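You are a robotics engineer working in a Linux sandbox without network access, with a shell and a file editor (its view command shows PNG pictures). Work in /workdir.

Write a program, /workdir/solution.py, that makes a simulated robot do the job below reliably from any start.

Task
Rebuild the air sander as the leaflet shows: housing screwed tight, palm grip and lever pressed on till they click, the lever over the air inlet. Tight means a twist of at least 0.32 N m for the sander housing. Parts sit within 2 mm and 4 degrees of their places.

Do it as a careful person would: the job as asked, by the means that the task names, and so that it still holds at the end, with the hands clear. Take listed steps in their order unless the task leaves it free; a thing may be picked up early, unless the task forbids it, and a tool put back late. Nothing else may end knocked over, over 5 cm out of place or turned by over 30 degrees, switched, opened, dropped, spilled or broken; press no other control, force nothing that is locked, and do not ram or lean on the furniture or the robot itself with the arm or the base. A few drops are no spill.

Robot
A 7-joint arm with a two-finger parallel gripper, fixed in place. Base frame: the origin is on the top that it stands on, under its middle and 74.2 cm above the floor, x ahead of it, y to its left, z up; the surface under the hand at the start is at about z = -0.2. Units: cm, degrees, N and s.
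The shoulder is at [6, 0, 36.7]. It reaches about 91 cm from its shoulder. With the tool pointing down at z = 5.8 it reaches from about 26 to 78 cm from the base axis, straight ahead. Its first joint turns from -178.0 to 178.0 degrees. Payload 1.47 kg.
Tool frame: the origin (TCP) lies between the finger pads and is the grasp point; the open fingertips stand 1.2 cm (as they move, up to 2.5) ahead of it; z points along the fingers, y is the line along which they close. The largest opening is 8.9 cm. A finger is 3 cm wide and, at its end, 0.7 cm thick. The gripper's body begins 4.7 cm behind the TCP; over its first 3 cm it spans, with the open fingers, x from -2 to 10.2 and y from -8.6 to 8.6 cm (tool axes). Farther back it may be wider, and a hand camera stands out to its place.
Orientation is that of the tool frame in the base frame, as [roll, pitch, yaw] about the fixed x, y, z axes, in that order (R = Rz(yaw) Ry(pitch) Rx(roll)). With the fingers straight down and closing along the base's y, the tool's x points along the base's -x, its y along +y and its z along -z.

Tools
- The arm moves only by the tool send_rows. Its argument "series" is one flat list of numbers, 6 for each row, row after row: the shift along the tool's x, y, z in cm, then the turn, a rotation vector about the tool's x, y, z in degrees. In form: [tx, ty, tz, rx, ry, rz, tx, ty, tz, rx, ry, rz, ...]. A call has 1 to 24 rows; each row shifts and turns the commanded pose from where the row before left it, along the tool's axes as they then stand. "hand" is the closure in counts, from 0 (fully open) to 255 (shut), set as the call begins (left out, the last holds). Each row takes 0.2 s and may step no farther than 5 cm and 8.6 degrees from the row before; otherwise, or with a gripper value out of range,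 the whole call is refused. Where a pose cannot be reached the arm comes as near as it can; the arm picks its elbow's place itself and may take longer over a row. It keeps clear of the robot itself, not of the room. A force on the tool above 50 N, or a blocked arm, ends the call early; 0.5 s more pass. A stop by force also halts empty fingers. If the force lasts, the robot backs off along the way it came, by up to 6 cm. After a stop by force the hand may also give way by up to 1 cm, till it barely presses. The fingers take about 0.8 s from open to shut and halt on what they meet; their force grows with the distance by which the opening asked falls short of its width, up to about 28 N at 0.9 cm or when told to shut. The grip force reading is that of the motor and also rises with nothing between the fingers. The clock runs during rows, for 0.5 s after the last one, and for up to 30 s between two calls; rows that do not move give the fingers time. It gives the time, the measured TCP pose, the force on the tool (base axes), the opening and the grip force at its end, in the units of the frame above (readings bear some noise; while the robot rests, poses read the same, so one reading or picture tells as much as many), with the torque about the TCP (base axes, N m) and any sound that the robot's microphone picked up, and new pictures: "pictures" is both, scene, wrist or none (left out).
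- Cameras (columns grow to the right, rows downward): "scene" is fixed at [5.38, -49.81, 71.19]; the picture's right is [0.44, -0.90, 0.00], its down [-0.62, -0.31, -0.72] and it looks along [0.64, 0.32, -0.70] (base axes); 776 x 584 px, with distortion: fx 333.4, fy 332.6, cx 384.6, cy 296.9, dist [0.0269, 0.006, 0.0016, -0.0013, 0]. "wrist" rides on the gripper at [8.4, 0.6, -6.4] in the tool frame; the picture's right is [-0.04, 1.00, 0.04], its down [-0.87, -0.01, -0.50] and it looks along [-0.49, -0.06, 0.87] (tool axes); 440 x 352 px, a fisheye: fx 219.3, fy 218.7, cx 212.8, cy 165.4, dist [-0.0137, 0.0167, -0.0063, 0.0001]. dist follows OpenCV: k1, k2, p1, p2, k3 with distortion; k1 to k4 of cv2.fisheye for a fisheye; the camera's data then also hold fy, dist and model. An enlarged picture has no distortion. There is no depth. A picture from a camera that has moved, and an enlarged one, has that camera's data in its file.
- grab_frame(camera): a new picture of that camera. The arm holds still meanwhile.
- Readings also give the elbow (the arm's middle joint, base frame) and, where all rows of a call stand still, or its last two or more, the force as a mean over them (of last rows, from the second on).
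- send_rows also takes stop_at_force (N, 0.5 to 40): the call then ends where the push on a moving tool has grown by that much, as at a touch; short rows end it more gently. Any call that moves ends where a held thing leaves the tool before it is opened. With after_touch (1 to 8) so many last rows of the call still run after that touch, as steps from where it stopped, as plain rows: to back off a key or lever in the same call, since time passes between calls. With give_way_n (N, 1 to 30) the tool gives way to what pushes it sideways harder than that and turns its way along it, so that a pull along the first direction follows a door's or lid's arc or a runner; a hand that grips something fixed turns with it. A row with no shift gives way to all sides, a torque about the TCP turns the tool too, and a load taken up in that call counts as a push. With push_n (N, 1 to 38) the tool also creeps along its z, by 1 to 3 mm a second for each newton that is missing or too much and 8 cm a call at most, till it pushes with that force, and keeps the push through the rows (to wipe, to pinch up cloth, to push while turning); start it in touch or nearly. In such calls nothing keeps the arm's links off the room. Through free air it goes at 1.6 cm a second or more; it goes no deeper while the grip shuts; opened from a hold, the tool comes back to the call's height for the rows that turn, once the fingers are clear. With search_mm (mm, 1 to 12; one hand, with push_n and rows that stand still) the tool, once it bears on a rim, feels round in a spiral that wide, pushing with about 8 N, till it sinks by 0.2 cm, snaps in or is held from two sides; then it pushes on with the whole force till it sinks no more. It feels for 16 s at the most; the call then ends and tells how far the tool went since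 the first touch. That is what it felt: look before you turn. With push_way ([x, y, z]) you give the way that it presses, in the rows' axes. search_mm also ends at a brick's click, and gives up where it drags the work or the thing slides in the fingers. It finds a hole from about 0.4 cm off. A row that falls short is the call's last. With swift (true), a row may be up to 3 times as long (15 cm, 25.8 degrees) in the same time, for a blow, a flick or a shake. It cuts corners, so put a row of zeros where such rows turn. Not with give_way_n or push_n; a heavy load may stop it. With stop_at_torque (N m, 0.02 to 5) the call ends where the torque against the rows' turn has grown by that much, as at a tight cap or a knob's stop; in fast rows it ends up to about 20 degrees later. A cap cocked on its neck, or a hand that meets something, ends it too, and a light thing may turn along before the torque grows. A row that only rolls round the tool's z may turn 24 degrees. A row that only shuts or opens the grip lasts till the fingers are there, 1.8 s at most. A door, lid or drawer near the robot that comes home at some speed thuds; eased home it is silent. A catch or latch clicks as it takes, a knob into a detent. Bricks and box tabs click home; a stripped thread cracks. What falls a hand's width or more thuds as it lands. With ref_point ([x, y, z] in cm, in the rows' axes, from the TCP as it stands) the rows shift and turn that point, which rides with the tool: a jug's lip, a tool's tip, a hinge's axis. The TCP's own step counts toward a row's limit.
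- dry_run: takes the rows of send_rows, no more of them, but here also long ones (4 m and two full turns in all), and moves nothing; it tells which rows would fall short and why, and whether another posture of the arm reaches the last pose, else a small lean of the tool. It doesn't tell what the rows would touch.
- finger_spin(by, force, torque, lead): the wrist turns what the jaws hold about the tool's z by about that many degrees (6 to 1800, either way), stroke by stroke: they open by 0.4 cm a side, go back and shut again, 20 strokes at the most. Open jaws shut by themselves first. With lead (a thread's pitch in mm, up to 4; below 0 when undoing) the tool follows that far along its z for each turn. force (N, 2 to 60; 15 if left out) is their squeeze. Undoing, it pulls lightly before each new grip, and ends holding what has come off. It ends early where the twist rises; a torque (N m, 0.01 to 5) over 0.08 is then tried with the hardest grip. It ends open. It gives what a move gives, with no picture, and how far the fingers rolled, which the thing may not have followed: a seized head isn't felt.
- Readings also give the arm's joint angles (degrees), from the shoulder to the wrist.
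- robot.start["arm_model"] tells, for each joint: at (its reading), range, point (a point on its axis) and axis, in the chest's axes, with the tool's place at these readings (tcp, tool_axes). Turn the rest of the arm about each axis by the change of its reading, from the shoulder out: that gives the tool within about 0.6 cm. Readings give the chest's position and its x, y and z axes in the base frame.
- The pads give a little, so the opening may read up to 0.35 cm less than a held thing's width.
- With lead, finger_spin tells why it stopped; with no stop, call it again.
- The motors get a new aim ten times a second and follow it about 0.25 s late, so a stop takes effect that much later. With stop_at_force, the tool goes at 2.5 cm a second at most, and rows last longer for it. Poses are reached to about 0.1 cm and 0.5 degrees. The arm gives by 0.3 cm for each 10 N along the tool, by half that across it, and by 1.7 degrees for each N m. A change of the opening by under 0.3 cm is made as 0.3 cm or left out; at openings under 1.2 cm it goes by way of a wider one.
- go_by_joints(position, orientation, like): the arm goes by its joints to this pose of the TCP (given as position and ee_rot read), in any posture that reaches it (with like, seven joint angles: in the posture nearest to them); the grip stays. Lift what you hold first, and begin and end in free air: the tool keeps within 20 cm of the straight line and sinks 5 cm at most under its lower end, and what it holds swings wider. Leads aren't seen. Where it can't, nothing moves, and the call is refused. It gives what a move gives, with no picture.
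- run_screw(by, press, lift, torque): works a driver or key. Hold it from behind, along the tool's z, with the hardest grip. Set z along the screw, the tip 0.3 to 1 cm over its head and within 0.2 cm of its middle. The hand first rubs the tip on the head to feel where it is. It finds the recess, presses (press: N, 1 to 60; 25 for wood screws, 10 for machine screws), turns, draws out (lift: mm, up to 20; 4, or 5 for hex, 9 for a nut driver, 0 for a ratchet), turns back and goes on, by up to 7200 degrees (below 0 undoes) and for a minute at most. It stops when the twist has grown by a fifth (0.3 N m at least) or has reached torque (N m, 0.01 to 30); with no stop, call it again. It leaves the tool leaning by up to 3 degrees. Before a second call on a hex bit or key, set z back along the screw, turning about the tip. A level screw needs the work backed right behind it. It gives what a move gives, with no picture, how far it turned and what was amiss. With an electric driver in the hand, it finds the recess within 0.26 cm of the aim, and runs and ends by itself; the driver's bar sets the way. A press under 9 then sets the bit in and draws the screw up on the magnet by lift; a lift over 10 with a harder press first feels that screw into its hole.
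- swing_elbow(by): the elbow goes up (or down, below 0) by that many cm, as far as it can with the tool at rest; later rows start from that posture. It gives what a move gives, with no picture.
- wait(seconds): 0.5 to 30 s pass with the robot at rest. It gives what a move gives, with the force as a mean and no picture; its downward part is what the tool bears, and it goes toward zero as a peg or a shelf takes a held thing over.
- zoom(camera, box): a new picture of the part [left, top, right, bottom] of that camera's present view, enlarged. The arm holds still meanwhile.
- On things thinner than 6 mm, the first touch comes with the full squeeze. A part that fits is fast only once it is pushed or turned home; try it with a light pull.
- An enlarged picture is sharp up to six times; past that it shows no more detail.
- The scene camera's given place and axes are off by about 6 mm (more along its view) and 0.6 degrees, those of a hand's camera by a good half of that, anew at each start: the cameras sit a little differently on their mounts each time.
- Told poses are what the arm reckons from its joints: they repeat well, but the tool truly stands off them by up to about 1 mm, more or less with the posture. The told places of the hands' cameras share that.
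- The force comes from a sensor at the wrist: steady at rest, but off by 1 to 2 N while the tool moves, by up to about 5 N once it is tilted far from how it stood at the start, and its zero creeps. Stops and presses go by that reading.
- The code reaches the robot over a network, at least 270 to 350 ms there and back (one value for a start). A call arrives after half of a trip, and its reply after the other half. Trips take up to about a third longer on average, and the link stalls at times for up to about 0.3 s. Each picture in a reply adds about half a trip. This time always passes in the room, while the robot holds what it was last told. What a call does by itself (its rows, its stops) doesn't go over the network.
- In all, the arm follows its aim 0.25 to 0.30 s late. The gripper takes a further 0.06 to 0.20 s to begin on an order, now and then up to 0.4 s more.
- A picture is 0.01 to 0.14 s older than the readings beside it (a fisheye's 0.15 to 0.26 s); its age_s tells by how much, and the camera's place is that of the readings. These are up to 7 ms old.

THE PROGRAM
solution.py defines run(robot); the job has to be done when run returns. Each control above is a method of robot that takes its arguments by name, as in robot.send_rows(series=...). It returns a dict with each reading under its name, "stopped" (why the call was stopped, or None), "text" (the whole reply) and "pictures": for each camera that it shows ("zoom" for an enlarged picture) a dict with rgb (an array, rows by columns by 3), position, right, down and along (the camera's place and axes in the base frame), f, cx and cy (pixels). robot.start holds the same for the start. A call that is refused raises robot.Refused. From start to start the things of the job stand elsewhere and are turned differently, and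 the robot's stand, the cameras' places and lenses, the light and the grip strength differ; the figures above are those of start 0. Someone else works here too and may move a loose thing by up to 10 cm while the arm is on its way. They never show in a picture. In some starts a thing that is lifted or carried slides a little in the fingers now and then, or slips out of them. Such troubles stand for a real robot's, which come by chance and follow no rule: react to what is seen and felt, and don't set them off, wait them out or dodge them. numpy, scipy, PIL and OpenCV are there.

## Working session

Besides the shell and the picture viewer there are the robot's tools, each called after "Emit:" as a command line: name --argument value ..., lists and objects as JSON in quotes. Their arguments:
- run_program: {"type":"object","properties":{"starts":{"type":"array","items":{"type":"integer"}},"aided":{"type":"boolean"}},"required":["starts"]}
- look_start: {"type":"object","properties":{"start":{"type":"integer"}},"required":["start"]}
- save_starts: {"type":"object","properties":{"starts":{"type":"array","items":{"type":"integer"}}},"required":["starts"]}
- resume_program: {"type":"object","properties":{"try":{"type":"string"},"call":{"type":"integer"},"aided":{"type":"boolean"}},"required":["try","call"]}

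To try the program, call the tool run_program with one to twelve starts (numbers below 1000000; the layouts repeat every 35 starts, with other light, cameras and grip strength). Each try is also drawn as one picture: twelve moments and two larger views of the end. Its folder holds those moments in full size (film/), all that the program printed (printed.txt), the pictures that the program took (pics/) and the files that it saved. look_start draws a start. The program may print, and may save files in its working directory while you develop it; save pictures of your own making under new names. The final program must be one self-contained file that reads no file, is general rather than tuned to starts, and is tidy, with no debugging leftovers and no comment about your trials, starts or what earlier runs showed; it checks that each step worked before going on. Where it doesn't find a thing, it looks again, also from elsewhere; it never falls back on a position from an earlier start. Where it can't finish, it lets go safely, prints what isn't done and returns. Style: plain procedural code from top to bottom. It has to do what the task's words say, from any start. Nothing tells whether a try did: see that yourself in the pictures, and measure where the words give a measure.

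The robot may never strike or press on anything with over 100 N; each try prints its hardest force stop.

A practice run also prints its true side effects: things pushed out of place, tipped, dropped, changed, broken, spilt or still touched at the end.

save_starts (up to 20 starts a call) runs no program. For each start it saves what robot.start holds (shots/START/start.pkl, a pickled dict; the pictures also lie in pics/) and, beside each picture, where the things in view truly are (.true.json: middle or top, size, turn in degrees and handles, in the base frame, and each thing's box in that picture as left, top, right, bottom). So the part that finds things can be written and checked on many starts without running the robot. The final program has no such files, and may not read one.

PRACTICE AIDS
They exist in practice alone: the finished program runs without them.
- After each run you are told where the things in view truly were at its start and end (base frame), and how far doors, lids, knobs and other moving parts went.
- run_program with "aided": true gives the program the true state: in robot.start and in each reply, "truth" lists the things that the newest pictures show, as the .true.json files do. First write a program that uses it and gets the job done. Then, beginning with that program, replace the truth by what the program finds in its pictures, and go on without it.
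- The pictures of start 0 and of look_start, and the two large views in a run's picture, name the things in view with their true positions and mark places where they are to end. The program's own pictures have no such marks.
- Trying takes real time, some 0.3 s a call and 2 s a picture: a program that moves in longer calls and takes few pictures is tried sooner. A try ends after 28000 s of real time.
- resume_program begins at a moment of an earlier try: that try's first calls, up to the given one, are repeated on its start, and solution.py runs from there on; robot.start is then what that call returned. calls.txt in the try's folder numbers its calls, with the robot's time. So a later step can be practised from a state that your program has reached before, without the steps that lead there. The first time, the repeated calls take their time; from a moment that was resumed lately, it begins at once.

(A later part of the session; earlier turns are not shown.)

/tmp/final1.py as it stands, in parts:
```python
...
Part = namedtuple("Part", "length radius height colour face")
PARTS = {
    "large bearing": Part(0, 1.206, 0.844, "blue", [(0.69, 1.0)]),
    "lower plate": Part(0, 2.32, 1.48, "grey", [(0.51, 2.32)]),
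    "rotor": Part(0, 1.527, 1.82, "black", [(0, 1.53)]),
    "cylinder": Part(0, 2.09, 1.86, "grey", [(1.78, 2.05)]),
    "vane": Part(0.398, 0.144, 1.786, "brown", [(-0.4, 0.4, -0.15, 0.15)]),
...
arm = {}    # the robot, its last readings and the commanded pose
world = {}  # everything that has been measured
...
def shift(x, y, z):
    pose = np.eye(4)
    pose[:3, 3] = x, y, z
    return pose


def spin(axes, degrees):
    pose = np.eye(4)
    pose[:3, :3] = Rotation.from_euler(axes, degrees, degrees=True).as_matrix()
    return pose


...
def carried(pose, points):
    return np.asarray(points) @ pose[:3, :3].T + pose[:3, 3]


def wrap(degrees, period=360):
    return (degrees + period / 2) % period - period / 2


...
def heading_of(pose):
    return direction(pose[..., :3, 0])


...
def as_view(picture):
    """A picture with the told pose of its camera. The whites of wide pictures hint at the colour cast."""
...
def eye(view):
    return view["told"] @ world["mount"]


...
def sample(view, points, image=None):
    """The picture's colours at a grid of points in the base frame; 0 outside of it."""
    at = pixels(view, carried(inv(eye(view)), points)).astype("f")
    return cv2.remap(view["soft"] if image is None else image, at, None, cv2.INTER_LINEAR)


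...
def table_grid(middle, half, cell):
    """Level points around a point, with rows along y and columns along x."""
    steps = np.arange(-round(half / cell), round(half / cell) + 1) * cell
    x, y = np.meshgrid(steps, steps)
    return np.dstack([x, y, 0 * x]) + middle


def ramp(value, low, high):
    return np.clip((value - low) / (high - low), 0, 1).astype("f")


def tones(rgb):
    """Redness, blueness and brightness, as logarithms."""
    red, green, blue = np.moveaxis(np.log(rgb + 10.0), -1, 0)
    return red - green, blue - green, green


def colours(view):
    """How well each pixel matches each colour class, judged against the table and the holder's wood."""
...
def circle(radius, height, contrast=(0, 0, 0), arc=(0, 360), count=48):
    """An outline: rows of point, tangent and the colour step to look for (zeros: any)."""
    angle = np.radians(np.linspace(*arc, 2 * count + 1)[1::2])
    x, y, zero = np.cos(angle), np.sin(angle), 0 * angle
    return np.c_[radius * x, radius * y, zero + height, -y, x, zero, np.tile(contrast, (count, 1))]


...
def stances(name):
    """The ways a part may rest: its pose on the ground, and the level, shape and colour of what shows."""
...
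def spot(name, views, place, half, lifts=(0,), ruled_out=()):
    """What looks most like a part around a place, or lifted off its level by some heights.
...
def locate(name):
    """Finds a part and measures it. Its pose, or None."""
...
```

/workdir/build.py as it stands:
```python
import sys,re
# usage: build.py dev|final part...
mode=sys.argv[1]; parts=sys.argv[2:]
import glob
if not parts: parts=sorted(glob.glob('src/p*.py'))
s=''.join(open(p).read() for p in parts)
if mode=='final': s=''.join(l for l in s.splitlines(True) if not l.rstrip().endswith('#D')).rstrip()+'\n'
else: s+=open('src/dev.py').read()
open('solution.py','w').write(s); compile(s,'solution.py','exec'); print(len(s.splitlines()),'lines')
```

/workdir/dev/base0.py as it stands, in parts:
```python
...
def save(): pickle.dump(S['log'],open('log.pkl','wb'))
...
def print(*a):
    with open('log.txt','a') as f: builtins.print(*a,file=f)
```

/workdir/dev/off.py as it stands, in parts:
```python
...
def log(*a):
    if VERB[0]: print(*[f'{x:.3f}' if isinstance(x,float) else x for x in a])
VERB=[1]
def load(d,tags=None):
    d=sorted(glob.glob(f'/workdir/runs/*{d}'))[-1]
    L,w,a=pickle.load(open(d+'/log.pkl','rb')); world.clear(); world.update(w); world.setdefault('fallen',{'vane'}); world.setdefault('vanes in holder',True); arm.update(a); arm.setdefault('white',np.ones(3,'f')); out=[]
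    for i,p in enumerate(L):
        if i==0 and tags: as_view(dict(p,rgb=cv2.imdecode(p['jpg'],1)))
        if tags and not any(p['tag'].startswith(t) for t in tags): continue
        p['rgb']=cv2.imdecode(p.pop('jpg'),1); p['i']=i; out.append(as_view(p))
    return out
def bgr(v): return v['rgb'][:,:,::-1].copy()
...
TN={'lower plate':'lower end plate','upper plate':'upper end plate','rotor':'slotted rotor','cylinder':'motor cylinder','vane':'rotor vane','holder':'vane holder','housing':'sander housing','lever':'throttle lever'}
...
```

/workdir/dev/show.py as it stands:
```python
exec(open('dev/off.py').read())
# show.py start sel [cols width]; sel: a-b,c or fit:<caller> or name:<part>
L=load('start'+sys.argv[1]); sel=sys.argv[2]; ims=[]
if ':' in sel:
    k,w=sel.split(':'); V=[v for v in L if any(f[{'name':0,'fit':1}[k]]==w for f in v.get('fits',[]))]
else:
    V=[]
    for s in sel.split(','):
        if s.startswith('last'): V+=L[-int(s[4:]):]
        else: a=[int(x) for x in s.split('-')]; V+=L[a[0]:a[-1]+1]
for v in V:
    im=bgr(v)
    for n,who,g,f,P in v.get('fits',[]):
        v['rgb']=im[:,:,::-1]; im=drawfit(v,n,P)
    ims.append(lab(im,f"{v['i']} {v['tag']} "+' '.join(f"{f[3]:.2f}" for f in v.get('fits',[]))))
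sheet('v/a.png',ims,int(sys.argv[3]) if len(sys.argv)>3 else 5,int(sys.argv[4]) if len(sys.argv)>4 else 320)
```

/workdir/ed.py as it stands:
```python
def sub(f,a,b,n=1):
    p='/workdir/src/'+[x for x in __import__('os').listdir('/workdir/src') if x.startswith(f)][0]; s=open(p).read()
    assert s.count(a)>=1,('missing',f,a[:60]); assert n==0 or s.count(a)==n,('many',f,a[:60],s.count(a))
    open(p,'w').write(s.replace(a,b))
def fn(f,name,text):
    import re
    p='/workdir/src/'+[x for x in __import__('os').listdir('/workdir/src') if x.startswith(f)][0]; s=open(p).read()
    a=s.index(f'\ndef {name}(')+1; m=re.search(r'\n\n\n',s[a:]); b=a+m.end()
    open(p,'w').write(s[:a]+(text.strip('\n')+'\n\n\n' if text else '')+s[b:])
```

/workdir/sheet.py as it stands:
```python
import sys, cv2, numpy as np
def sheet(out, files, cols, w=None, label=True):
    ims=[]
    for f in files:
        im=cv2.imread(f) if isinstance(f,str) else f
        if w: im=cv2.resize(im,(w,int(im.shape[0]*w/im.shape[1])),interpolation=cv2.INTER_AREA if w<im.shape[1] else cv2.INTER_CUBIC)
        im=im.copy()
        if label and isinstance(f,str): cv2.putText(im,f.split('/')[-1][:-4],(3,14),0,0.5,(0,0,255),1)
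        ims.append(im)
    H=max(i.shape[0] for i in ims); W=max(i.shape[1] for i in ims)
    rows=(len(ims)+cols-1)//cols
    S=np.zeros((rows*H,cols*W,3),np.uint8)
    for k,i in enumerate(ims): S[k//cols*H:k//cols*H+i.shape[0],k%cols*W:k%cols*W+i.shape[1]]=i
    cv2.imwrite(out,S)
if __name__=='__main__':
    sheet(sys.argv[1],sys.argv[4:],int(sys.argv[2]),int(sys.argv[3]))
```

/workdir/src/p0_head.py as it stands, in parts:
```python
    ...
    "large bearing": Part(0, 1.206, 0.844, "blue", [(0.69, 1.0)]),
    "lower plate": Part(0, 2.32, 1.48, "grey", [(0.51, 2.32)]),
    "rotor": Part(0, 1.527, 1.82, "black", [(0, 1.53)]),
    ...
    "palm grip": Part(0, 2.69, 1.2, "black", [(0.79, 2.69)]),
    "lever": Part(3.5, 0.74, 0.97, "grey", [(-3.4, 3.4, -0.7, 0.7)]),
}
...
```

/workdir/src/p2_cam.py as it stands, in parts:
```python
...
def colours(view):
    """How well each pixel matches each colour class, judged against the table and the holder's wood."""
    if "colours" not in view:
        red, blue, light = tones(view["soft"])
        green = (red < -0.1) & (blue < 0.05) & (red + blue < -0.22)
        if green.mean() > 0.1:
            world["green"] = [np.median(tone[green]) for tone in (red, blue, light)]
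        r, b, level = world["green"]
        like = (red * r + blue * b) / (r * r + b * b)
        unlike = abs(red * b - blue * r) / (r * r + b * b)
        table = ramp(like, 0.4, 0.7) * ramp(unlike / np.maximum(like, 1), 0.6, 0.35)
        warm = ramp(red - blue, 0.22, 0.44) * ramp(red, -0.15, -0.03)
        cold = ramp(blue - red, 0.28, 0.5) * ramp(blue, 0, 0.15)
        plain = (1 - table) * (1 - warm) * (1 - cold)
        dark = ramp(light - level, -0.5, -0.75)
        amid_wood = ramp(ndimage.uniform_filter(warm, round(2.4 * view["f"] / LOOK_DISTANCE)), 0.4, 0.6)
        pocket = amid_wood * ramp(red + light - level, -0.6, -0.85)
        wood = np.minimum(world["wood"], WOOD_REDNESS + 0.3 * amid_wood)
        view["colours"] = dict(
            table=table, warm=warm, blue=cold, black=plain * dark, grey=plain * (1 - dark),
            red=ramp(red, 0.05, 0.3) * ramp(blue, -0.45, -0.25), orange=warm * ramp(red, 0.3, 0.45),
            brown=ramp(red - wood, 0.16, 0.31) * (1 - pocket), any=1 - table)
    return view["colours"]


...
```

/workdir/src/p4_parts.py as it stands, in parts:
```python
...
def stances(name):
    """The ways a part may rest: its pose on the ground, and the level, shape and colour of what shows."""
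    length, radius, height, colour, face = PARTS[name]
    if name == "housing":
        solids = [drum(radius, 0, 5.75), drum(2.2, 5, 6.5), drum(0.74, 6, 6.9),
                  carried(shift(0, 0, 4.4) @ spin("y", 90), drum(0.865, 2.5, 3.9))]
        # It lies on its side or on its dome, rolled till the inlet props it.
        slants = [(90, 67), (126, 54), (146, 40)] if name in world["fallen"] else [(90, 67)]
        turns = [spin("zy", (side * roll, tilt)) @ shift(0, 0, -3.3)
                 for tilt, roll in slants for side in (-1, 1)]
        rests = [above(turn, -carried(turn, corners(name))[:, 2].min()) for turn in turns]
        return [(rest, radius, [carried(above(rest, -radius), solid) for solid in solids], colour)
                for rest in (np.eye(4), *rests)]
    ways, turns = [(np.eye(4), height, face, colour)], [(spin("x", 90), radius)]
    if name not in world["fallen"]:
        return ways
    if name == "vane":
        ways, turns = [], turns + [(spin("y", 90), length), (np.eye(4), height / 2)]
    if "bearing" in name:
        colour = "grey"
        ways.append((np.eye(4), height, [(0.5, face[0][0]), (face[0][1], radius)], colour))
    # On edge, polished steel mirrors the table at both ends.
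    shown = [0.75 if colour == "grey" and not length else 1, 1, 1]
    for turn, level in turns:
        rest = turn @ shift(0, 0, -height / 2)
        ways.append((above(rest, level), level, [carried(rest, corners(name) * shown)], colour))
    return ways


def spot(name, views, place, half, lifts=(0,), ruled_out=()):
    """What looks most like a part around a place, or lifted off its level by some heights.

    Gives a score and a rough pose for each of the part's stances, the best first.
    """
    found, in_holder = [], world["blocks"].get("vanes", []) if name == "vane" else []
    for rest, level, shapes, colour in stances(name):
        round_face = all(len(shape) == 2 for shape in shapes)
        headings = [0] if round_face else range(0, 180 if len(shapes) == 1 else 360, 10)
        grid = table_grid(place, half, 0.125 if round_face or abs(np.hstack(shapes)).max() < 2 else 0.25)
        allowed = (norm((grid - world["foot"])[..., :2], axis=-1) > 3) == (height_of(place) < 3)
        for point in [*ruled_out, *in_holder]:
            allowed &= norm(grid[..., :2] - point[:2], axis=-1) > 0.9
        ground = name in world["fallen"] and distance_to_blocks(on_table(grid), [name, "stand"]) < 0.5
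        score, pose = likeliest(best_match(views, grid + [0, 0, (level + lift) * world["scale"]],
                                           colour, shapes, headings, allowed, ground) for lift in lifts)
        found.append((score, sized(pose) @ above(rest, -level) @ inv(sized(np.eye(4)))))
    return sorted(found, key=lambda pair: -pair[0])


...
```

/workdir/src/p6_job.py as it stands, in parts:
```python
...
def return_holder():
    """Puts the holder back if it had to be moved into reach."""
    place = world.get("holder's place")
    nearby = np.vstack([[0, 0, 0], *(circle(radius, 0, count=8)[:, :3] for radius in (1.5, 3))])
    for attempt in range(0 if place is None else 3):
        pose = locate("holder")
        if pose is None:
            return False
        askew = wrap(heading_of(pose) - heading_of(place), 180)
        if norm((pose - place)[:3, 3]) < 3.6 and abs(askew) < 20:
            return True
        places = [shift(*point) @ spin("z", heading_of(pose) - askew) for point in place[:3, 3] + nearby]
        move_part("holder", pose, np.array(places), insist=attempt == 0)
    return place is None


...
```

View /workdir/v/a.png

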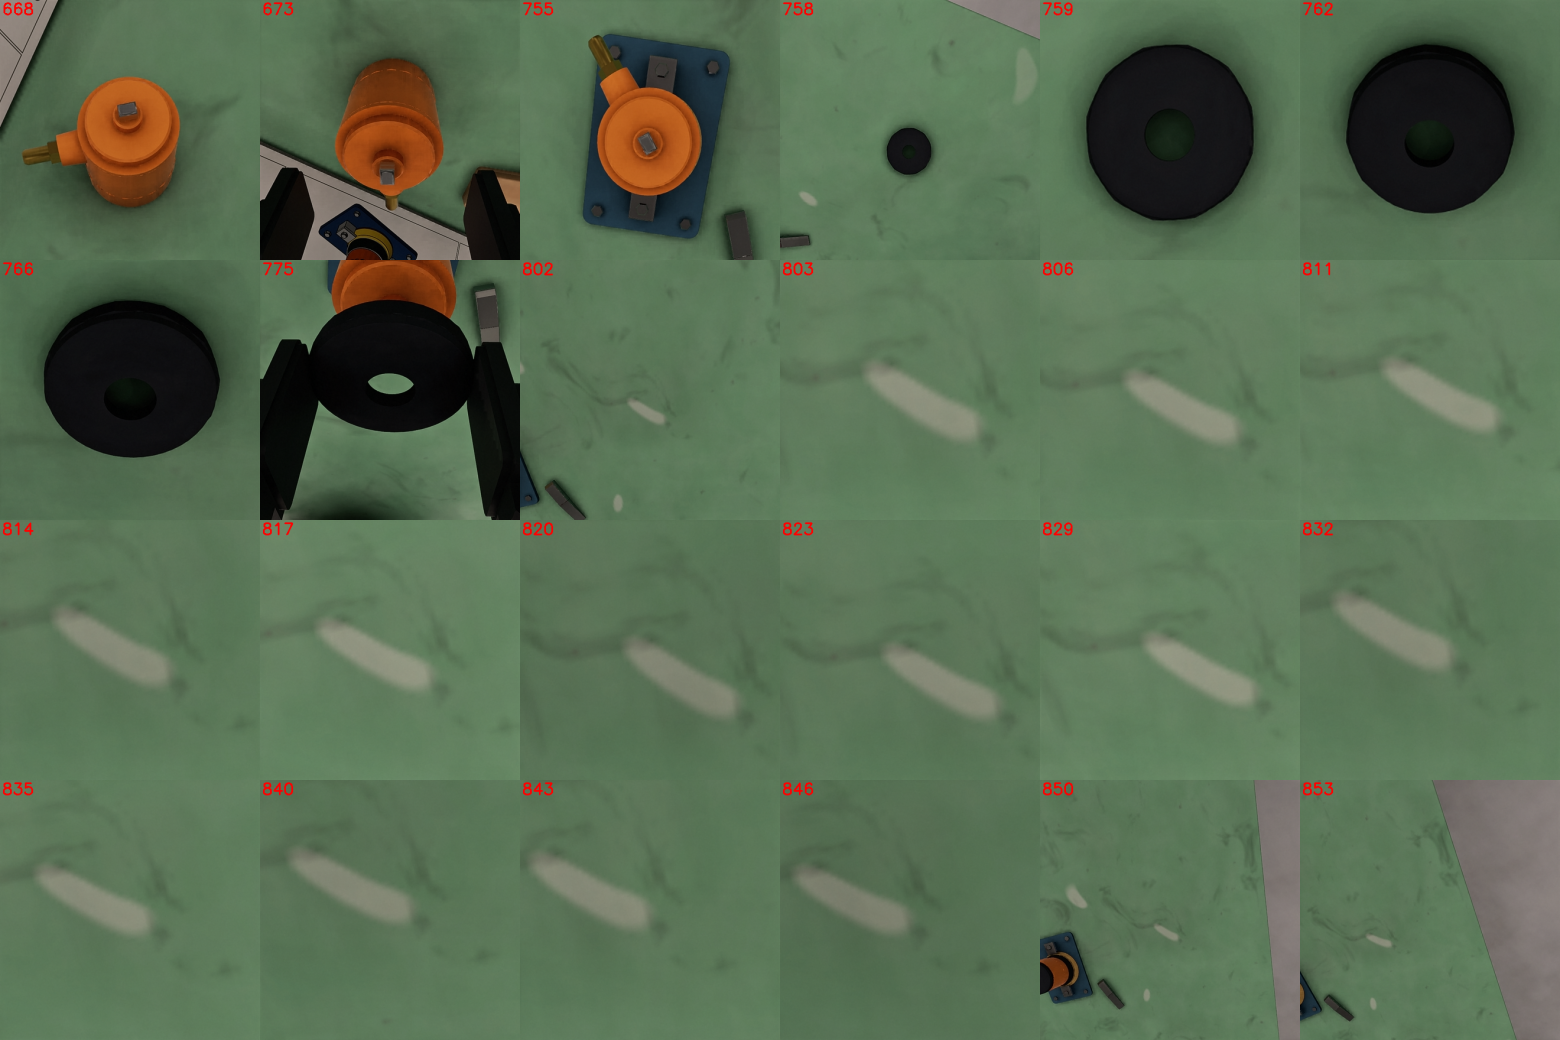

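```bash
cd /workdir && python3 dev/show.py 353 24-26,30 4 380; cat > dev/t62.py <<'E'
exec(open('dev/off.py').read()); VERB[0]=0
R=[]
for d in sorted(glob.glob('runs/03[3-9]_*')+glob.glob('runs/04[0-46]_*')):
    try: L,w,a=pickle.load(open(d+'/log.pkl','rb'))
    except Exception: continue
    world.clear(); world.update(w); arm.update(a); world.setdefault('wood',.18)
    if 'foot' not in world or world['foot'] is None or not L or L[0]['tag']!='finding': continue
    dec=lambda p: as_view(dict(p,rgb=cv2.imdecode(p['jpg'],1)))
    row=[int(d.split('start')[1])]
    for n,tag in (('housing','housing'),('lever','lever'),('cylinder','cylinder'),('lower plate','lower end plate'),('upper plate','upper end plate')):
        V=[p for p in L if p['tag']==tag][:1]; T=V and [t for t in V[0]['truth'] or [] if t['name']==TN[n]]
        if not T: row+=[np.nan]*3; continue
        v=dec(V[0]); colours(v); t=T[0]; c=np.array(t['centre'])
        if n=='housing': pts=table_grid(np.r_[(c-carried(spin('z',t['yaw']),[1.5,0,0]))[:2],world['table']+3],1,.2)
        elif n=='lever': pts=carried(shift(*c)@spin('z',t['yaw']),table_grid([0,0,.2],2.5,.1)[22:-22])
        else: pts=circle(1.95 if n=='cylinder' else 1.7,PARTS[n].height/2)[None,:,:3]+c
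        r,b,l=[np.median(x) for x in tones(sample(v,pts))]
        row+=[r,b,l-world['green'][2]]
    R.append(row+[*world['green']])
R=np.array(R); np.save('/tmp/tones.npy',R); print(len(R))
print(np.nanpercentile(R[:,1:],[0,2,10,50,90,98,100],axis=0).round(2)); print(R[R[:,0]==353].round(2))
E
python3 dev/t62.py
```

```text
99
[[ 0.43 -2.48 -0.46 -0.12 -0.08 -0.62 -0.12 -0.11 -0.58 -0.12 -0.1  -0.62  0.07 -1.89 -0.94 -0.53 -0.49  4.55]
 [ 0.47 -2.36 -0.45 -0.11 -0.07 -0.53 -0.11 -0.09 -0.36 -0.1  -0.09 -0.55  0.13 -1.69 -0.85 -0.47 -0.44  4.59]
 [ 0.51 -1.73 -0.37 -0.08 -0.04 -0.44 -0.09 -0.07 -0.29 -0.07 -0.06 -0.47  0.15 -1.34 -0.77 -0.42 -0.36  4.74]
 [ 0.67 -0.95 -0.2  -0.02  0.   -0.25 -0.03 -0.02 -0.08 -0.01 -0.01 -0.25  0.26 -1.06 -0.5  -0.32 -0.21  4.91]
 [ 0.81 -0.59 -0.07  0.06  0.07 -0.07  0.03  0.04  0.16  0.06  0.06 -0.07  0.35 -0.72 -0.32 -0.22 -0.12  5.08]
 [ 0.86 -0.52  0.    0.1   0.1   0.06  0.09  0.06  0.27  0.11  0.08  0.05  0.39 -0.65 -0.23 -0.2  -0.05  5.17]
 [ 0.96 -0.36  0.1   0.1   0.12  0.22  0.1   0.08  0.32  0.12  0.11  0.11  0.45 -0.6  -0.16 -0.14 -0.02  5.23]]
[[353.     0.59  -1.27  -0.16    nan    nan    nan    nan    nan    nan    nan    nan    nan    nan    nan    nan  -0.27  -0.13   4.95]]
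```

View /workdir/v/a.png

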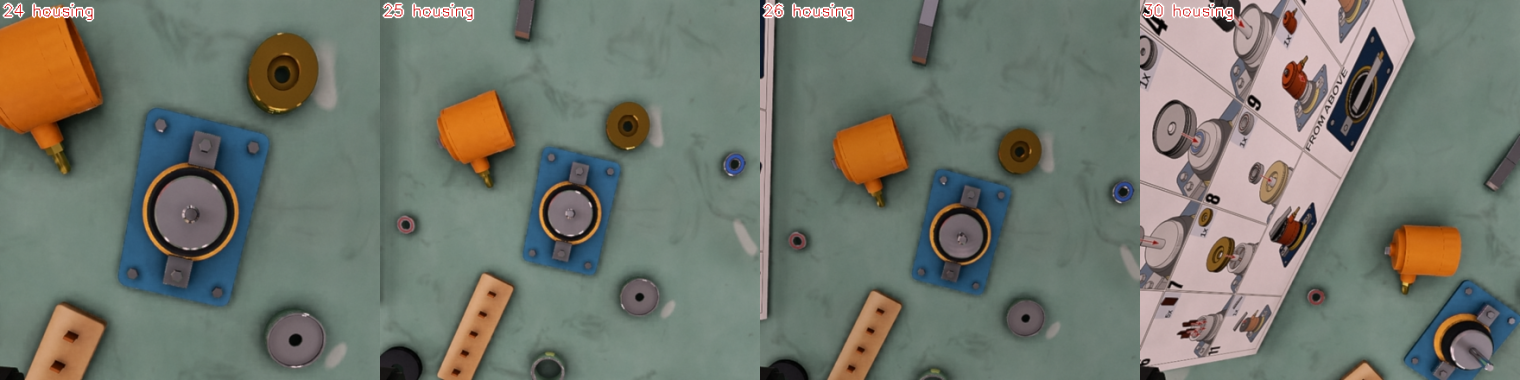

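```bash
cd /workdir && sed -e "s/for n,tag in .*/for n,tag in (('rotor','rotor'),('palm grip','palm grip'),('large bearing','large bearing')):/" -e "s/1.95 if n=='cylinder' else 1.7/{'rotor':1.1,'palm grip':1.7}.get(n,1.1)/" dev/t62.py > /tmp/t63.py && python3 /tmp/t63.py; python3 - <<'E'
exec(open('dev/off.py').read())
L=load('046_start353'); v=L[25]; c=colours(v)
ims=[bgr(v)]+[np.dstack([c[k]*255]*3).astype('u1') for k in('table','orange')]
import json
for k in (802,850):
    im=cv2.imread(f'runs/047_start363/pics/{k}_zoom.png'); v=dict(soft=cv2.GaussianBlur(im[:,:,::-1].astype('f'),(0,0),.8),f=400); c=colours(v)
    p={802:(46/260,240/260),850:(72/260,214/260)}[k]; y,x=int(p[1]*im.shape[0]),int(p[0]*im.shape[1])
    print([np.median(t) for t in tones(v['soft'][y-4:y+4,x-4:x+4])],world['green'])
ims.append(np.dstack([c['grey']*255]*3).astype('u1'))
sheet('v/a.png',ims,4,380)
E
```

```text
[np.float32(0.022501111), np.float32(-0.08696866), np.float32(4.0593224)] [np.float32(-0.2451458), np.float32(-0.2691102), np.float32(4.857198)]
[np.float32(0.033794165), np.float32(-0.06670761), np.float32(3.9648142)] [np.float32(-0.24488783), np.float32(-0.26716995), np.float32(4.85592)]Traceback (most recent call last):
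  File "/tmp/t63.py", line 11, in <module>
    V=[p for p in L if p['tag']==tag][:1]; T=V and [t for t in V[0]['truth'] or [] if t['name']==TN[n]]
                                                                                                 ~~^^^
KeyError: 'palm grip'
```

View /workdir/v/a.png

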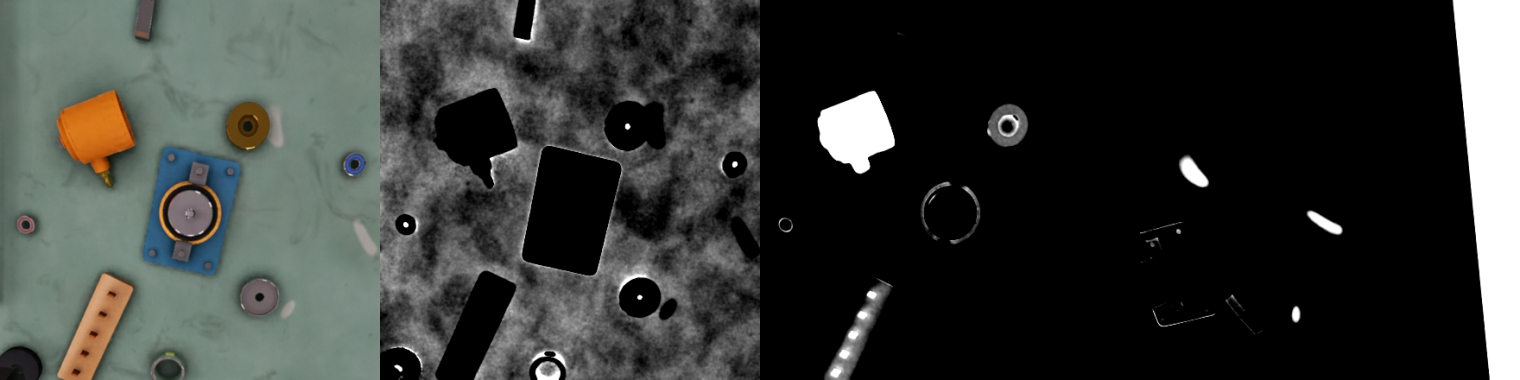

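```bash
cd /workdir && sed -i "s/TN\[n\]/TN.get(n,n)/" /tmp/t63.py && python3 /tmp/t63.py; cat > dev/t64.py <<'E'
exec(open('dev/off.py').read()); VERB[0]=0
def tab(red,blue,G):
    r,b=G[:2]; like = (red * r + blue * b) / (r * r + b * b); unlike = abs(red * b - blue * r) / (r * r + b * b)
    return (ramp(like, 0.4, 0.7) * ramp(unlike / np.maximum(like, 1), 0.6, 0.35)).mean()
for d in sorted(glob.glob('runs/03[3-9]_*')+glob.glob('runs/04[0-46]_*')):
    try: L,w,a=pickle.load(open(d+'/log.pkl','rb'))
    except Exception: continue
    if not L or L[0]['tag']!='finding': continue
    A=B=(-.3,-.2); out=[]
    for p in L:
        if p.get('fits') and p['fits'][0][1] in('check_hold','rotor_slots','look_again','find_inlet') or p['tag']=='finding' and p['f']>900: continue
        v=as_view(dict(p,rgb=cv2.imdecode(p['jpg'],1)[::3,::3])); red,blue,light=tones(v['soft'])
        g=(red < -0.1) & (blue < 0.05) & (red + blue < -0.22)
        if g.mean()>.1: A=[np.median(t[g]) for t in(red,blue)]
        least=min(0.22,-0.33*(B[0]+B[1]))
        g=(red < -least/2.2) & (blue < 0.05) & (red + blue < -least)
        if g.mean()>.1: B=[np.median(t[g]) for t in(red,blue)]
        out.append((p['i'],tab(red,blue,A),tab(red,blue,B),sum(A),sum(B)))
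    o=np.array(out); m=abs(o[:,1]-o[:,2])>.06
    if m.any() or o[:,4].max()>-.25: print(d[5:],len(o),m.sum(),np.percentile(o[:,4],[0,50,100]).round(2),o[m][:3].round(2).tolist())
E
python3 dev/t64.py
```

```text
99
[[-0.17 -0.08 -1.49 -0.13 -0.02 -1.56 -0.51 -0.04 -0.6  -0.53 -0.49  4.55]
 [-0.13 -0.07 -1.41 -0.12 -0.02 -1.53 -0.39  0.04 -0.56 -0.48 -0.44  4.62]
 [-0.11 -0.04 -1.27 -0.08  0.02 -1.47 -0.31  0.1  -0.48 -0.42 -0.36  4.73]
 [-0.04  0.01 -1.08 -0.02  0.08 -1.33 -0.19  0.21 -0.29 -0.32 -0.22  4.89]
 [ 0.02  0.07 -0.83  0.06  0.15 -1.19 -0.08  0.42 -0.06 -0.22 -0.12  5.06]
 [ 0.07  0.1  -0.74  0.09  0.21 -1.12 -0.06  0.45  0.11 -0.21 -0.05  5.18]
 [ 0.08  0.1  -0.68  0.11  0.23 -1.07  0.01  0.49  0.15 -0.13 -0.02  5.18]]
[[353.      nan    nan    nan    nan    nan    nan    nan    nan    nan  -0.27  -0.13   4.95]]
041_start302 82 1 [-0.62 -0.6  -0.2 ] [[5.0, 0.38, 0.88, -0.6, -0.2]]
046_start353 49 39 [-0.4  -0.19 -0.18] [[3.0, 0.26, 0.96, -0.39, -0.18], [5.0, 0.14, 0.41, -0.39, -0.19], [7.0, 0.2, 0.59, -0.4, -0.19]]
```

```bash
cd /workdir && python3 - <<'E'
from ed import *
sub('p2','''        green = (red < -0.1) & (blue < 0.05) & (red + blue < -0.22)
''','''        palest = max(-0.22, 0.38 * sum(world["green"][:2]))
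        green = (red < 0.45 * palest) & (blue < 0.05) & (red + blue < palest)
''')
sub('p2','''        dark = ramp(light - level, -0.5, -0.75)
''','')
sub('p2','''            table=table, warm=warm, blue=cold, black=plain * dark, grey=plain * (1 - dark),
''','''            table=table, any=1 - table, warm=warm, blue=cold,
            black=plain * ramp(light - level, -0.45, -0.7), grey=plain * ramp(light - level, -1.15, -0.9),
''')
sub('p2',' * (1 - pocket), any=1 - table)',' * (1 - pocket))')
E
cat > dev/t65.py <<'E'
exec(open('dev/off.py').read()); VERB[0]=0
R={}
for d in sorted(glob.glob('runs/03[3-9]_*')+glob.glob('runs/04[0-46]_*')):
    try: L,w,a=pickle.load(open(d+'/log.pkl','rb'))
    except Exception: continue
    world.clear(); world.update(w); arm.update(a); world.update(wood=.18,fallen=set())
    if 'foot' not in world or world['foot'] is None or not L or L[0]['tag']!='finding': continue
    dec=lambda p: as_view(dict(p,rgb=cv2.imdecode(p['jpg'],1)))
    V=[dec(p) for p in L if p['tag']=='finding' and p.get('model')!='fisheye' and p['f']<700][:7]
    for n in ('lever','cylinder','lower plate','rotor','palm grip'):
        best=np.zeros((2,2))
        for v in V:
            c=colours(v); E=eye(v); pt=E[:3,3]-E[:3,2]*(E[2,3]-world['table'])/E[2,2]
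            T=[t for u in V for t in u['truth'] or [] if t['name']==TN.get(n,n)]
            if not T: continue
            l=tones(v['soft'])[2]-world['green'][2]; plain=(1-c['table'])*(1-c['warm'])*(1-c['blue']); dark=ramp(l,-.5,-.75)
            old=dict(v,colours=dict(c,grey=plain*(1-dark),black=plain*dark))
            for k,u in enumerate((old,v)):
                s,P=spot(n,[u],pt,22)[0]; ok=norm((P[:3,3]-T[0]['centre'])[:2])<2
                best[k,1-ok]=max(best[k,1-ok],s)
        R.setdefault(n,[]).append([int(d.split('start')[1]),*best.ravel()])
for n,r in R.items():
    r=np.array(r); print(n,len(r)); print(np.percentile(r[:,1:],[0,3,10,50,90,100],axis=0).T.round(2)); print(r[r[:,3]<np.maximum(.55,r[:,4])].round(2).tolist())
E
time python3 dev/t65.py
```

```text
Traceback (most recent call last):
  File "/workdir/dev/t65.py", line 9, in <module>
    V=[dec(p) for p in L if p['tag']=='finding' and p.get('model')!='fisheye' and p['f']<700][:7]
       ~~~^^^
  File "/workdir/dev/t65.py", line 8, in <lambda>
    dec=lambda p: as_view(dict(p,rgb=cv2.imdecode(p['jpg'],1)))
                  ~~~~~~~^^^^^^^^^^^^^^^^^^^^^^^^^^^^^^^^^^^^^^
  File "/workdir/src/p2_cam.py", line 9, in as_view
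    soft = cv2.GaussianBlur(rgb * np.sqrt(arm["white"][1] / arm["white"]), (0, 0), 0.8)
                                          ~~~^^^^^^^^^
KeyError: 'white'

real	0m0.684s
user	0m0.600s
sys	0m0.152s
```

```bash
cd /workdir && sed -i "s/    if 'foot' not in world or/    world.setdefault('green',TABLE_TONES)\n    if 'white' not in a or 'foot' not in world or/" dev/t65.py && time python3 dev/t65.py
```

```text
lever 92
[[0.   0.63 0.74 0.9  0.93 0.94]
 [0.33 0.35 0.37 0.48 0.57 0.64]
 [0.63 0.67 0.77 0.9  0.93 0.96]
 [0.33 0.34 0.36 0.48 0.57 0.64]]
[]
cylinder 92
[[0.51 0.58 0.76 0.82 0.87 0.91]
 [0.19 0.21 0.22 0.23 0.26 0.31]
 [0.42 0.62 0.7  0.79 0.84 0.91]
 [0.19 0.21 0.22 0.24 0.26 0.31]]
[[245.0, 0.56, 0.24, 0.46, 0.24], [315.0, 0.51, 0.23, 0.42, 0.23], [339.0, 0.51, 0.26, 0.48, 0.26]]
lower plate 92
[[0.51 0.81 0.87 0.94 0.97 0.98]
 [0.23 0.29 0.31 0.37 0.45 0.48]
 [0.8  0.86 0.89 0.95 0.97 0.98]
 [0.23 0.29 0.33 0.39 0.46 0.56]]
[]
rotor 92
[[0.64 0.7  0.75 0.82 0.86 0.91]
 [0.17 0.18 0.22 0.29 0.3  0.47]
 [0.64 0.7  0.76 0.82 0.87 0.92]
 [0.16 0.2  0.22 0.29 0.3  0.48]]
[]
palm grip 92
[[0.   0.73 0.84 0.88 0.9  0.93]
 [0.12 0.16 0.18 0.23 0.24 0.34]
 [0.   0.73 0.84 0.88 0.9  0.93]
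 [0.13 0.16 0.18 0.23 0.24 0.35]]
[[238.0, 0.43, 0.18, 0.43, 0.18], [274.0, 0.49, 0.23, 0.49, 0.23], [327.0, 0.0, 0.22, 0.0, 0.22]]
real	6m19.303s
user	6m12.507s
sys	0m7.846s
```

```bash
cd /workdir && python3 - <<'E'
from ed import *
sub('p2','''            table=table, any=1 - table, warm=warm, blue=cold,
            black=plain * ramp(light - level, -0.45, -0.7), grey=plain * ramp(light - level, -1.15, -0.9),
''','''            table=table, any=1 - table, warm=warm, blue=cold, steel=plain * ramp(light - level, -1.15, -0.9),
            grey=plain * ramp(light - level, -0.8, -0.55), black=plain * ramp(light - level, -0.45, -0.7),
''')
sub('p0','Part(0, 2.32, 1.48, "grey"','Part(0, 2.32, 1.48, "steel"')
sub('p0','0.97, "grey"','0.97, "steel"')
sub('p4','colour == "grey" and not length','colour in ("grey", "steel") and not length')
sub('p4','''    for rest, level, shapes, colour in stances(name):
        round_face = all(len(shape) == 2 for shape in shapes)
        headings = [0] if round_face else range(0, 180 if len(shapes) == 1 else 360, 10)
''','''    last = heading_of(world["parts"].get(name, np.eye(4)))
    for rest, level, shapes, colour in stances(name):
        round_face = all(len(shape) == 2 for shape in shapes)
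        headings = [0] if round_face else last + np.arange(-90, 90 if len(shapes) == 1 else 270, 10)
''')
sub('p6','''    for attempt in range(0 if place is None else 3):
        pose = locate("holder")
        if pose is None:
            return False
        askew = wrap(heading_of(pose) - heading_of(place), 180)
''','''    for attempt in range(0 if place is None else 4):
        pose = locate("holder")
        if pose is None:
            return False
        askew = wrap(heading_of(pose) - heading_of(place), 180 if attempt else 360)
''')
sub('p6','insist=attempt == 0','insist=attempt < 2')
E
python3 build.py dev
```

```text
1907 lines
```

Emit:
run_program --starts '[353,362,363,374,375,376,377,378,379,380,381,382]' --aided true

```text
start 353: the program ran to its end; ended at 1250 s after 735 calls; force stops 0; side effects: none; picture: runs/048_start353/film.png
truly, at the start (base frame, cm): large bearing middle [69.4, -5.5, -0.2], turned 29.0 degrees; lower end plate middle [50.9, -0.2, 0.1], turned -72.0 degrees; slotted rotor middle [32.4, 0.6, 0.3], turned 115.0 degrees; motor cylinder middle [37.6, 8.1, 0.3], turned -8.0 degrees; upper end plate middle [69.5, 8.0, 0.0], turned 136.0 degrees; small bearing middle [50.7, 30.2, -0.2], turned 128.0 degrees; sander housing middle [62.0, 23.6, 1.5], turned -144.0 degrees; palm grip middle [31.7, 27.4, 0.0], turned 156.0 degrees; throttle lever middle [78.3, 22.5, -0.1], turned 5.0 degrees; vane holder middle [39.7, 18.8, -0.1], turned -9.0 degrees
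truly, at the end (base frame, cm): sander housing middle [56.8, 12.5, 7.0], turned 141.0 degrees; palm grip middle [58.1, 11.4, 9.7], turned 81.0 degrees; throttle lever middle [56.9, 12.4, 10.9], turned 141.0 degrees; vane holder middle [39.8, 18.8, -0.1], turned -9.0 degrees
The sander is rebuilt.

start 362: the program ran to its end; ended at 1510 s after 882 calls; force stops 0; side effects: none; picture: runs/048_start362/film.png
truly, at the start (base frame, cm): large bearing middle [55.5, 48.0, -0.5], turned -79.0 degrees; lower end plate middle [53.8, 20.4, -0.2], turned -96.0 degrees; slotted rotor middle [25.4, 3.7, 0.0], turned -127.0 degrees; motor cylinder middle [43.7, 41.3, 0.0], turned 119.0 degrees; rotor vane middle [21.5, 15.9, 0.4], turned 168.0 degrees; rotor vane middle [22.8, 21.6, 0.4], turned 161.0 degrees; upper end plate middle [58.6, 30.7, -0.3], turned -67.0 degrees; small bearing middle [48.8, 45.0, -0.5], turned 108.0 degrees; sander housing middle [47.8, 11.6, 1.2], turned -80.0 degrees; palm grip middle [79.7, 30.8, -0.3], turned -155.0 degrees; throttle lever middle [65.3, 42.3, -0.4], turned 29.0 degrees; leaflet middle [25.3, 47.0, 11.5], turned 42.0 degrees; tool oil bottle middle [-17.5, 27.2, 10.6], turned 10.0 degrees; vane holder middle [22.1, 18.8, -0.4], turned 78.0 degrees
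truly, at the end (base frame, cm): sander housing middle [46.8, 28.8, 6.5], turned 57.0 degrees; palm grip middle [45.9, 27.4, 9.1], turned -144.0 degrees; throttle lever middle [46.7, 28.7, 10.3], turned 57.0 degrees; leaflet middle [25.3, 47.0, 11.5], turned 42.0 degrees; vane holder middle [23.5, 19.2, -0.4], turned 78.0 degrees
The sander is rebuilt.

start 363: the program ran to its end; ended at 1241 s after 751 calls; force stops 0; side effects: none; picture: runs/048_start363/film.png
truly, at the start (base frame, cm): large bearing middle [30.2, 37.6, 0.0], turned -53.0 degrees; lower end plate middle [42.3, 28.2, 0.3], turned -138.0 degrees; slotted rotor middle [56.4, 64.0, 0.5], turned 146.0 degrees; motor cylinder middle [47.8, 44.2, 0.5], turned 64.0 degrees; rotor vane middle [10.4, 39.6, 0.8], turned -16.0 degrees; rotor vane middle [11.2, 42.3, 0.8], turned 170.0 degrees; rotor vane middle [11.9, 45.0, 0.8], turned 161.0 degrees; upper end plate middle [53.5, 52.0, 0.2], turned 116.0 degrees; small bearing middle [23.0, 49.4, 0.0], turned 57.0 degrees; sander housing middle [31.0, 65.2, 1.6], turned -161.0 degrees; palm grip middle [41.9, 17.2, 0.2], turned 59.0 degrees; throttle lever middle [36.4, 37.9, 0.1], turned -107.0 degrees
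truly, at the end (base frame, cm): sander housing middle [34.6, 50.4, 6.7], turned 90.0 degrees; palm grip middle [34.6, 48.8, 9.3], turned 94.0 degrees; throttle lever middle [34.6, 50.3, 10.4], turned 90.0 degrees; vane holder middle [11.9, 45.0, 0.1], turned 74.0 degrees; leaflet middle [7.3, 69.2, 13.8], turned 52.0 degrees
The sander is rebuilt.

start 374: the program ran to its end; ended at 1582 s after 852 calls; force stops 0; side effects: none; picture: runs/048_start374/film.png
truly, at the start (base frame, cm): large bearing middle [56.7, 13.5, -0.4], turned -89.0 degrees; lower end plate middle [65.6, 16.8, -0.1], turned 112.0 degrees; slotted rotor middle [46.9, 11.3, 0.1], turned -50.0 degrees; motor cylinder middle [62.7, 56.2, 0.1], turned 38.0 degrees; upper end plate middle [59.3, 32.0, -0.2], turned 85.0 degrees; small bearing middle [54.0, 20.2, -0.4], turned 172.0 degrees; sander housing middle [41.7, 36.8, 1.2], turned -3.0 degrees; palm grip middle [25.7, 1.5, -0.2], turned -118.0 degrees; throttle lever middle [54.6, 49.1, -0.4], turned 41.0 degrees; leaflet middle [27.3, 49.8, 12.1], turned 40.0 degrees; vane holder middle [29.5, 16.6, -0.3], turned 42.0 degrees
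truly, at the end (base frame, cm): sander housing middle [48.7, 27.8, 6.4], turned 144.0 degrees; palm grip middle [50.1, 26.9, 9.1], turned -81.0 degrees; throttle lever middle [48.9, 27.7, 10.2], turned 144.0 degrees; vane holder middle [29.3, 16.3, -0.3], turned 42.0 degrees; leaflet middle [27.0, 50.1, 12.1], turned 40.0 degrees
The sander is rebuilt.

start 375: the program ran to its end; ended at 1324 s after 740 calls; force stops 0; side effects: none; picture: runs/048_start375/film.png
truly, at the start (base frame, cm): large bearing middle [38.4, -13.1, -0.3], turned 62.0 degrees; lower end plate middle [61.6, -14.5, 0.0], turned -109.0 degrees; slotted rotor middle [32.5, 4.2, 0.2], turned 118.0 degrees; motor cylinder middle [24.2, 9.0, 0.2], turned -136.0 degrees; rotor vane middle [32.9, 15.7, 0.5], turned -66.0 degrees; upper end plate middle [55.7, 13.4, -0.1], turned 170.0 degrees; small bearing middle [51.2, 11.0, -0.3], turned -85.0 degrees; sander housing middle [82.1, 12.9, 1.3], turned -34.0 degrees; palm grip middle [53.0, -8.3, -0.1], turned -78.0 degrees; throttle lever middle [71.2, 0.3, -0.3], turned 37.0 degrees; leaflet middle [60.6, 39.3, 11.9], turned -6.0 degrees; vane holder middle [38.0, 17.9, -0.2], turned 24.0 degrees
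truly, at the end (base frame, cm): sander housing middle [55.0, 5.2, 6.5], turned 154.0 degrees; palm grip middle [56.5, 4.5, 9.1], turned -56.0 degrees; throttle lever middle [55.1, 5.1, 10.3], turned 153.0 degrees; vane holder middle [38.1, 18.0, -0.2], turned 24.0 degrees
The sander is rebuilt.

start 376: the program ran to its end; ended at 1256 s after 748 calls; force stops 0; side effects: none; picture: runs/048_start376/film.png
truly, at the start (base frame, cm): large bearing middle [60.4, -16.2, -0.2], turned -129.0 degrees; lower end plate middle [63.2, -4.2, 0.1], turned -157.0 degrees; slotted rotor middle [70.5, -26.2, 0.3], turned -18.0 degrees; motor cylinder middle [48.0, 3.3, 0.3], turned 8.0 degrees; upper end plate middle [55.1, -22.9, 0.0], turned 132.0 degrees; small bearing middle [36.1, -3.6, -0.2], turned 144.0 degrees; sander housing middle [20.7, 1.4, 1.5], turned -56.0 degrees; palm grip middle [66.3, 20.8, 0.0], turned 85.0 degrees; throttle lever middle [30.6, -16.1, -0.1], turned 172.0 degrees; leaflet middle [42.7, -41.8, 11.9], turned -172.0 degrees
truly, at the end (base frame, cm): sander housing middle [49.0, -8.9, 6.8], turned 129.0 degrees; palm grip middle [50.1, -10.2, 9.4], turned 56.0 degrees; throttle lever middle [49.1, -9.0, 10.6], turned 129.0 degrees; leaflet middle [42.7, -41.8, 11.9], turned -172.0 degrees
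The sander is rebuilt.

start 377: the program ran to its end; ended at 1250 s after 741 calls; force stops 0; side effects: none; picture: runs/048_start377/film.png
truly, at the start (base frame, cm): large bearing middle [26.4, 43.6, 0.2], turned 45.0 degrees; lower end plate middle [47.3, 20.6, 0.5], turned -90.0 degrees; slotted rotor middle [24.5, 19.4, 0.7], turned -168.0 degrees; motor cylinder middle [18.4, 44.5, 0.7], turned -68.0 degrees; upper end plate middle [37.5, 7.6, 0.4], turned 32.0 degrees; small bearing middle [34.0, 43.2, 0.2], turned -54.0 degrees; sander housing middle [39.5, 34.8, 1.9], turned -177.0 degrees; palm grip middle [49.1, 48.5, 0.4], turned 13.0 degrees; throttle lever middle [21.5, 8.6, 0.3], turned -101.0 degrees; vane holder middle [42.6, 50.5, 0.3], turned -107.0 degrees
truly, at the end (base frame, cm): sander housing middle [30.5, 29.2, 7.1], turned -13.0 degrees; palm grip middle [28.9, 29.6, 9.7], turned 53.0 degrees; throttle lever middle [30.4, 29.2, 10.9], turned -13.0 degrees
The sander is rebuilt.

start 378: the program ran to its end; ended at 1365 s after 806 calls; force stops 0; side effects: none; picture: runs/048_start378/film.png
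truly, at the start (base frame, cm): large bearing middle [39.0, 42.0, -0.2], turned -29.0 degrees; lower end plate middle [25.1, 13.1, 0.1], turned 144.0 degrees; slotted rotor middle [57.7, 13.5, 0.3], turned -140.0 degrees; motor cylinder middle [27.2, 39.9, 0.3], turned 126.0 degrees; rotor vane middle [8.3, 32.9, 0.7], turned -85.0 degrees; rotor vane middle [11.2, 33.1, 0.7], turned -84.0 degrees; rotor vane middle [14.1, 33.4, 0.7], turned -90.0 degrees; rotor vane middle [17.1, 33.6, 0.7], turned -85.0 degrees; rotor vane middle [20.0, 33.9, 0.7], turned -85.0 degrees; upper end plate middle [32.4, 6.3, 0.0], turned 14.0 degrees; small bearing middle [51.8, 22.4, -0.2], turned -35.0 degrees; sander housing middle [59.2, 41.0, 1.5], turned 73.0 degrees; palm grip middle [76.9, 12.8, 0.0], turned 58.0 degrees; throttle lever middle [68.4, 28.4, -0.2], turned -26.0 degrees; vane holder middle [14.2, 33.4, -0.1], turned 5.0 degrees; tool oil bottle middle [-8.6, 63.2, 9.5], turned -22.0 degrees
truly, at the end (base frame, cm): sander housing middle [40.6, 23.8, 6.8], turned -73.0 degrees; palm grip middle [40.1, 25.4, 9.5], turned 76.0 degrees; throttle lever middle [40.6, 24.0, 10.7], turned -73.0 degrees; vane holder middle [14.2, 33.4, -0.1], turned 5.0 degrees
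The sander is rebuilt.

start 379: the program ran to its end; ended at 1359 s after 821 calls; force stops 0; side effects: none; picture: runs/048_start379/film.png
truly, at the start (base frame, cm): large bearing middle [64.9, 40.7, -0.2], turned 109.0 degrees; lower end plate middle [59.3, 36.5, 0.1], turned 168.0 degrees; slotted rotor middle [56.6, 23.3, 0.3], turned -55.0 degrees; motor cylinder middle [11.7, 26.1, 0.3], turned -78.0 degrees; upper end plate middle [48.8, 11.1, 0.0], turned 44.0 degrees; small bearing middle [50.7, 31.9, -0.2], turned -47.0 degrees; sander housing middle [29.9, 49.8, 1.5], turned 5.0 degrees; palm grip middle [39.3, 41.0, 0.0], turned -126.0 degrees; throttle lever middle [64.4, 47.9, -0.1], turned 36.0 degrees; vane holder middle [27.5, 32.6, -0.1], turned 51.0 degrees
truly, at the end (base frame, cm): sander housing middle [40.3, 34.1, 7.0], turned 105.0 degrees; palm grip middle [40.7, 32.5, 9.7], turned -169.0 degrees; throttle lever middle [40.3, 34.0, 10.9], turned 105.0 degrees; vane holder middle [27.6, 32.7, -0.1], turned 51.0 degrees
The sander is rebuilt.

start 380: the program ran to its end; ended at 1207 s after 708 calls; force stops 0; side effects: none; picture: runs/048_start380/film.png
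truly, at the start (base frame, cm): large bearing middle [24.0, -25.9, 0.4], turned 2.0 degrees; lower end plate middle [29.2, -65.7, 0.7], turned 72.0 degrees; slotted rotor middle [18.6, -45.5, 0.9], turned -71.0 degrees; motor cylinder middle [31.5, -17.3, 0.9], turned 43.0 degrees; rotor vane middle [42.5, -52.2, 1.2], turned -109.0 degrees; upper end plate middle [56.9, -35.1, 0.6], turned -115.0 degrees; small bearing middle [12.9, -44.0, 0.4], turned 26.0 degrees; sander housing middle [1.4, -34.3, 2.0], turned 152.0 degrees; palm grip middle [47.0, -28.4, 0.6], turned 162.0 degrees; throttle lever middle [-7.1, -28.9, 0.5], turned 152.0 degrees
truly, at the end (base frame, cm): sander housing middle [23.1, -39.6, 7.2], turned -86.0 degrees; palm grip middle [23.0, -37.9, 9.8], turned 135.0 degrees; throttle lever middle [23.1, -39.4, 10.9], turned -86.0 degrees
The sander is rebuilt.

start 381: the program ran to its end; ended at 1437 s after 818 calls; force stops 0; side effects: none; picture: runs/048_start381/film.png
truly, at the start (base frame, cm): large bearing middle [43.2, -18.1, 0.1], turned 3.0 degrees; lower end plate middle [66.7, 35.3, 0.5], turned -88.0 degrees; slotted rotor middle [28.8, 13.5, 0.6], turned -142.0 degrees; motor cylinder middle [65.3, -1.3, 0.7], turned 31.0 degrees; upper end plate middle [45.4, 6.8, 0.3], turned 47.0 degrees; small bearing middle [87.1, 7.3, 0.1], turned 114.0 degrees; sander housing middle [21.2, 3.9, 1.8], turned 179.0 degrees; palm grip middle [54.9, 28.5, 0.3], turned -153.0 degrees; throttle lever middle [51.7, -6.3, 0.2], turned -109.0 degrees; vane holder middle [75.9, 15.2, 0.2], turned -157.0 degrees
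truly, at the end (base frame, cm): sander housing middle [57.0, 13.8, 7.0], turned 43.0 degrees; palm grip middle [55.8, 12.7, 9.6], turned -172.0 degrees; throttle lever middle [57.0, 13.7, 10.7], turned 42.0 degrees
The sander is rebuilt.

start 382: the program ran to its end; ended at 1381 s after 793 calls; force stops 0; side effects: none; picture: runs/048_start382/film.png
truly, at the start (base frame, cm): large bearing middle [52.0, 17.3, 0.3], turned -34.0 degrees; lower end plate middle [38.2, 9.0, 0.6], turned -82.0 degrees; slotted rotor middle [30.9, 4.0, 0.8], turned 31.0 degrees; motor cylinder middle [32.8, 20.1, 0.8], turned -59.0 degrees; rotor vane middle [18.8, 8.9, 1.2], turned 164.0 degrees; rotor vane middle [19.4, 11.8, 1.2], turned -11.0 degrees; rotor vane middle [20.0, 14.8, 1.2], turned -11.0 degrees; rotor vane middle [20.6, 17.7, 1.2], turned -11.0 degrees; rotor vane middle [21.2, 20.6, 1.2], turned -11.0 degrees; upper end plate middle [47.0, 36.9, 0.5], turned -33.0 degrees; small bearing middle [59.8, 22.8, 0.3], turned 118.0 degrees; sander housing middle [28.7, 35.4, 2.0], turned -124.0 degrees; palm grip middle [41.0, 54.7, 0.5], turned 91.0 degrees; throttle lever middle [44.7, 47.1, 0.4], turned 45.0 degrees; vane holder middle [20.0, 14.8, 0.4], turned 79.0 degrees
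truly, at the end (base frame, cm): sander housing middle [40.7, 27.3, 7.5], turned -96.0 degrees; palm grip middle [40.9, 29.0, 10.3], turned 68.0 degrees; throttle lever middle [40.7, 27.4, 11.5], turned -96.0 degrees; vane holder middle [19.9, 17.3, 0.4], turned 80.0 degrees; leaflet middle [6.6, 43.9, 12.4], turned 34.0 degrees
The sander is rebuilt.
```

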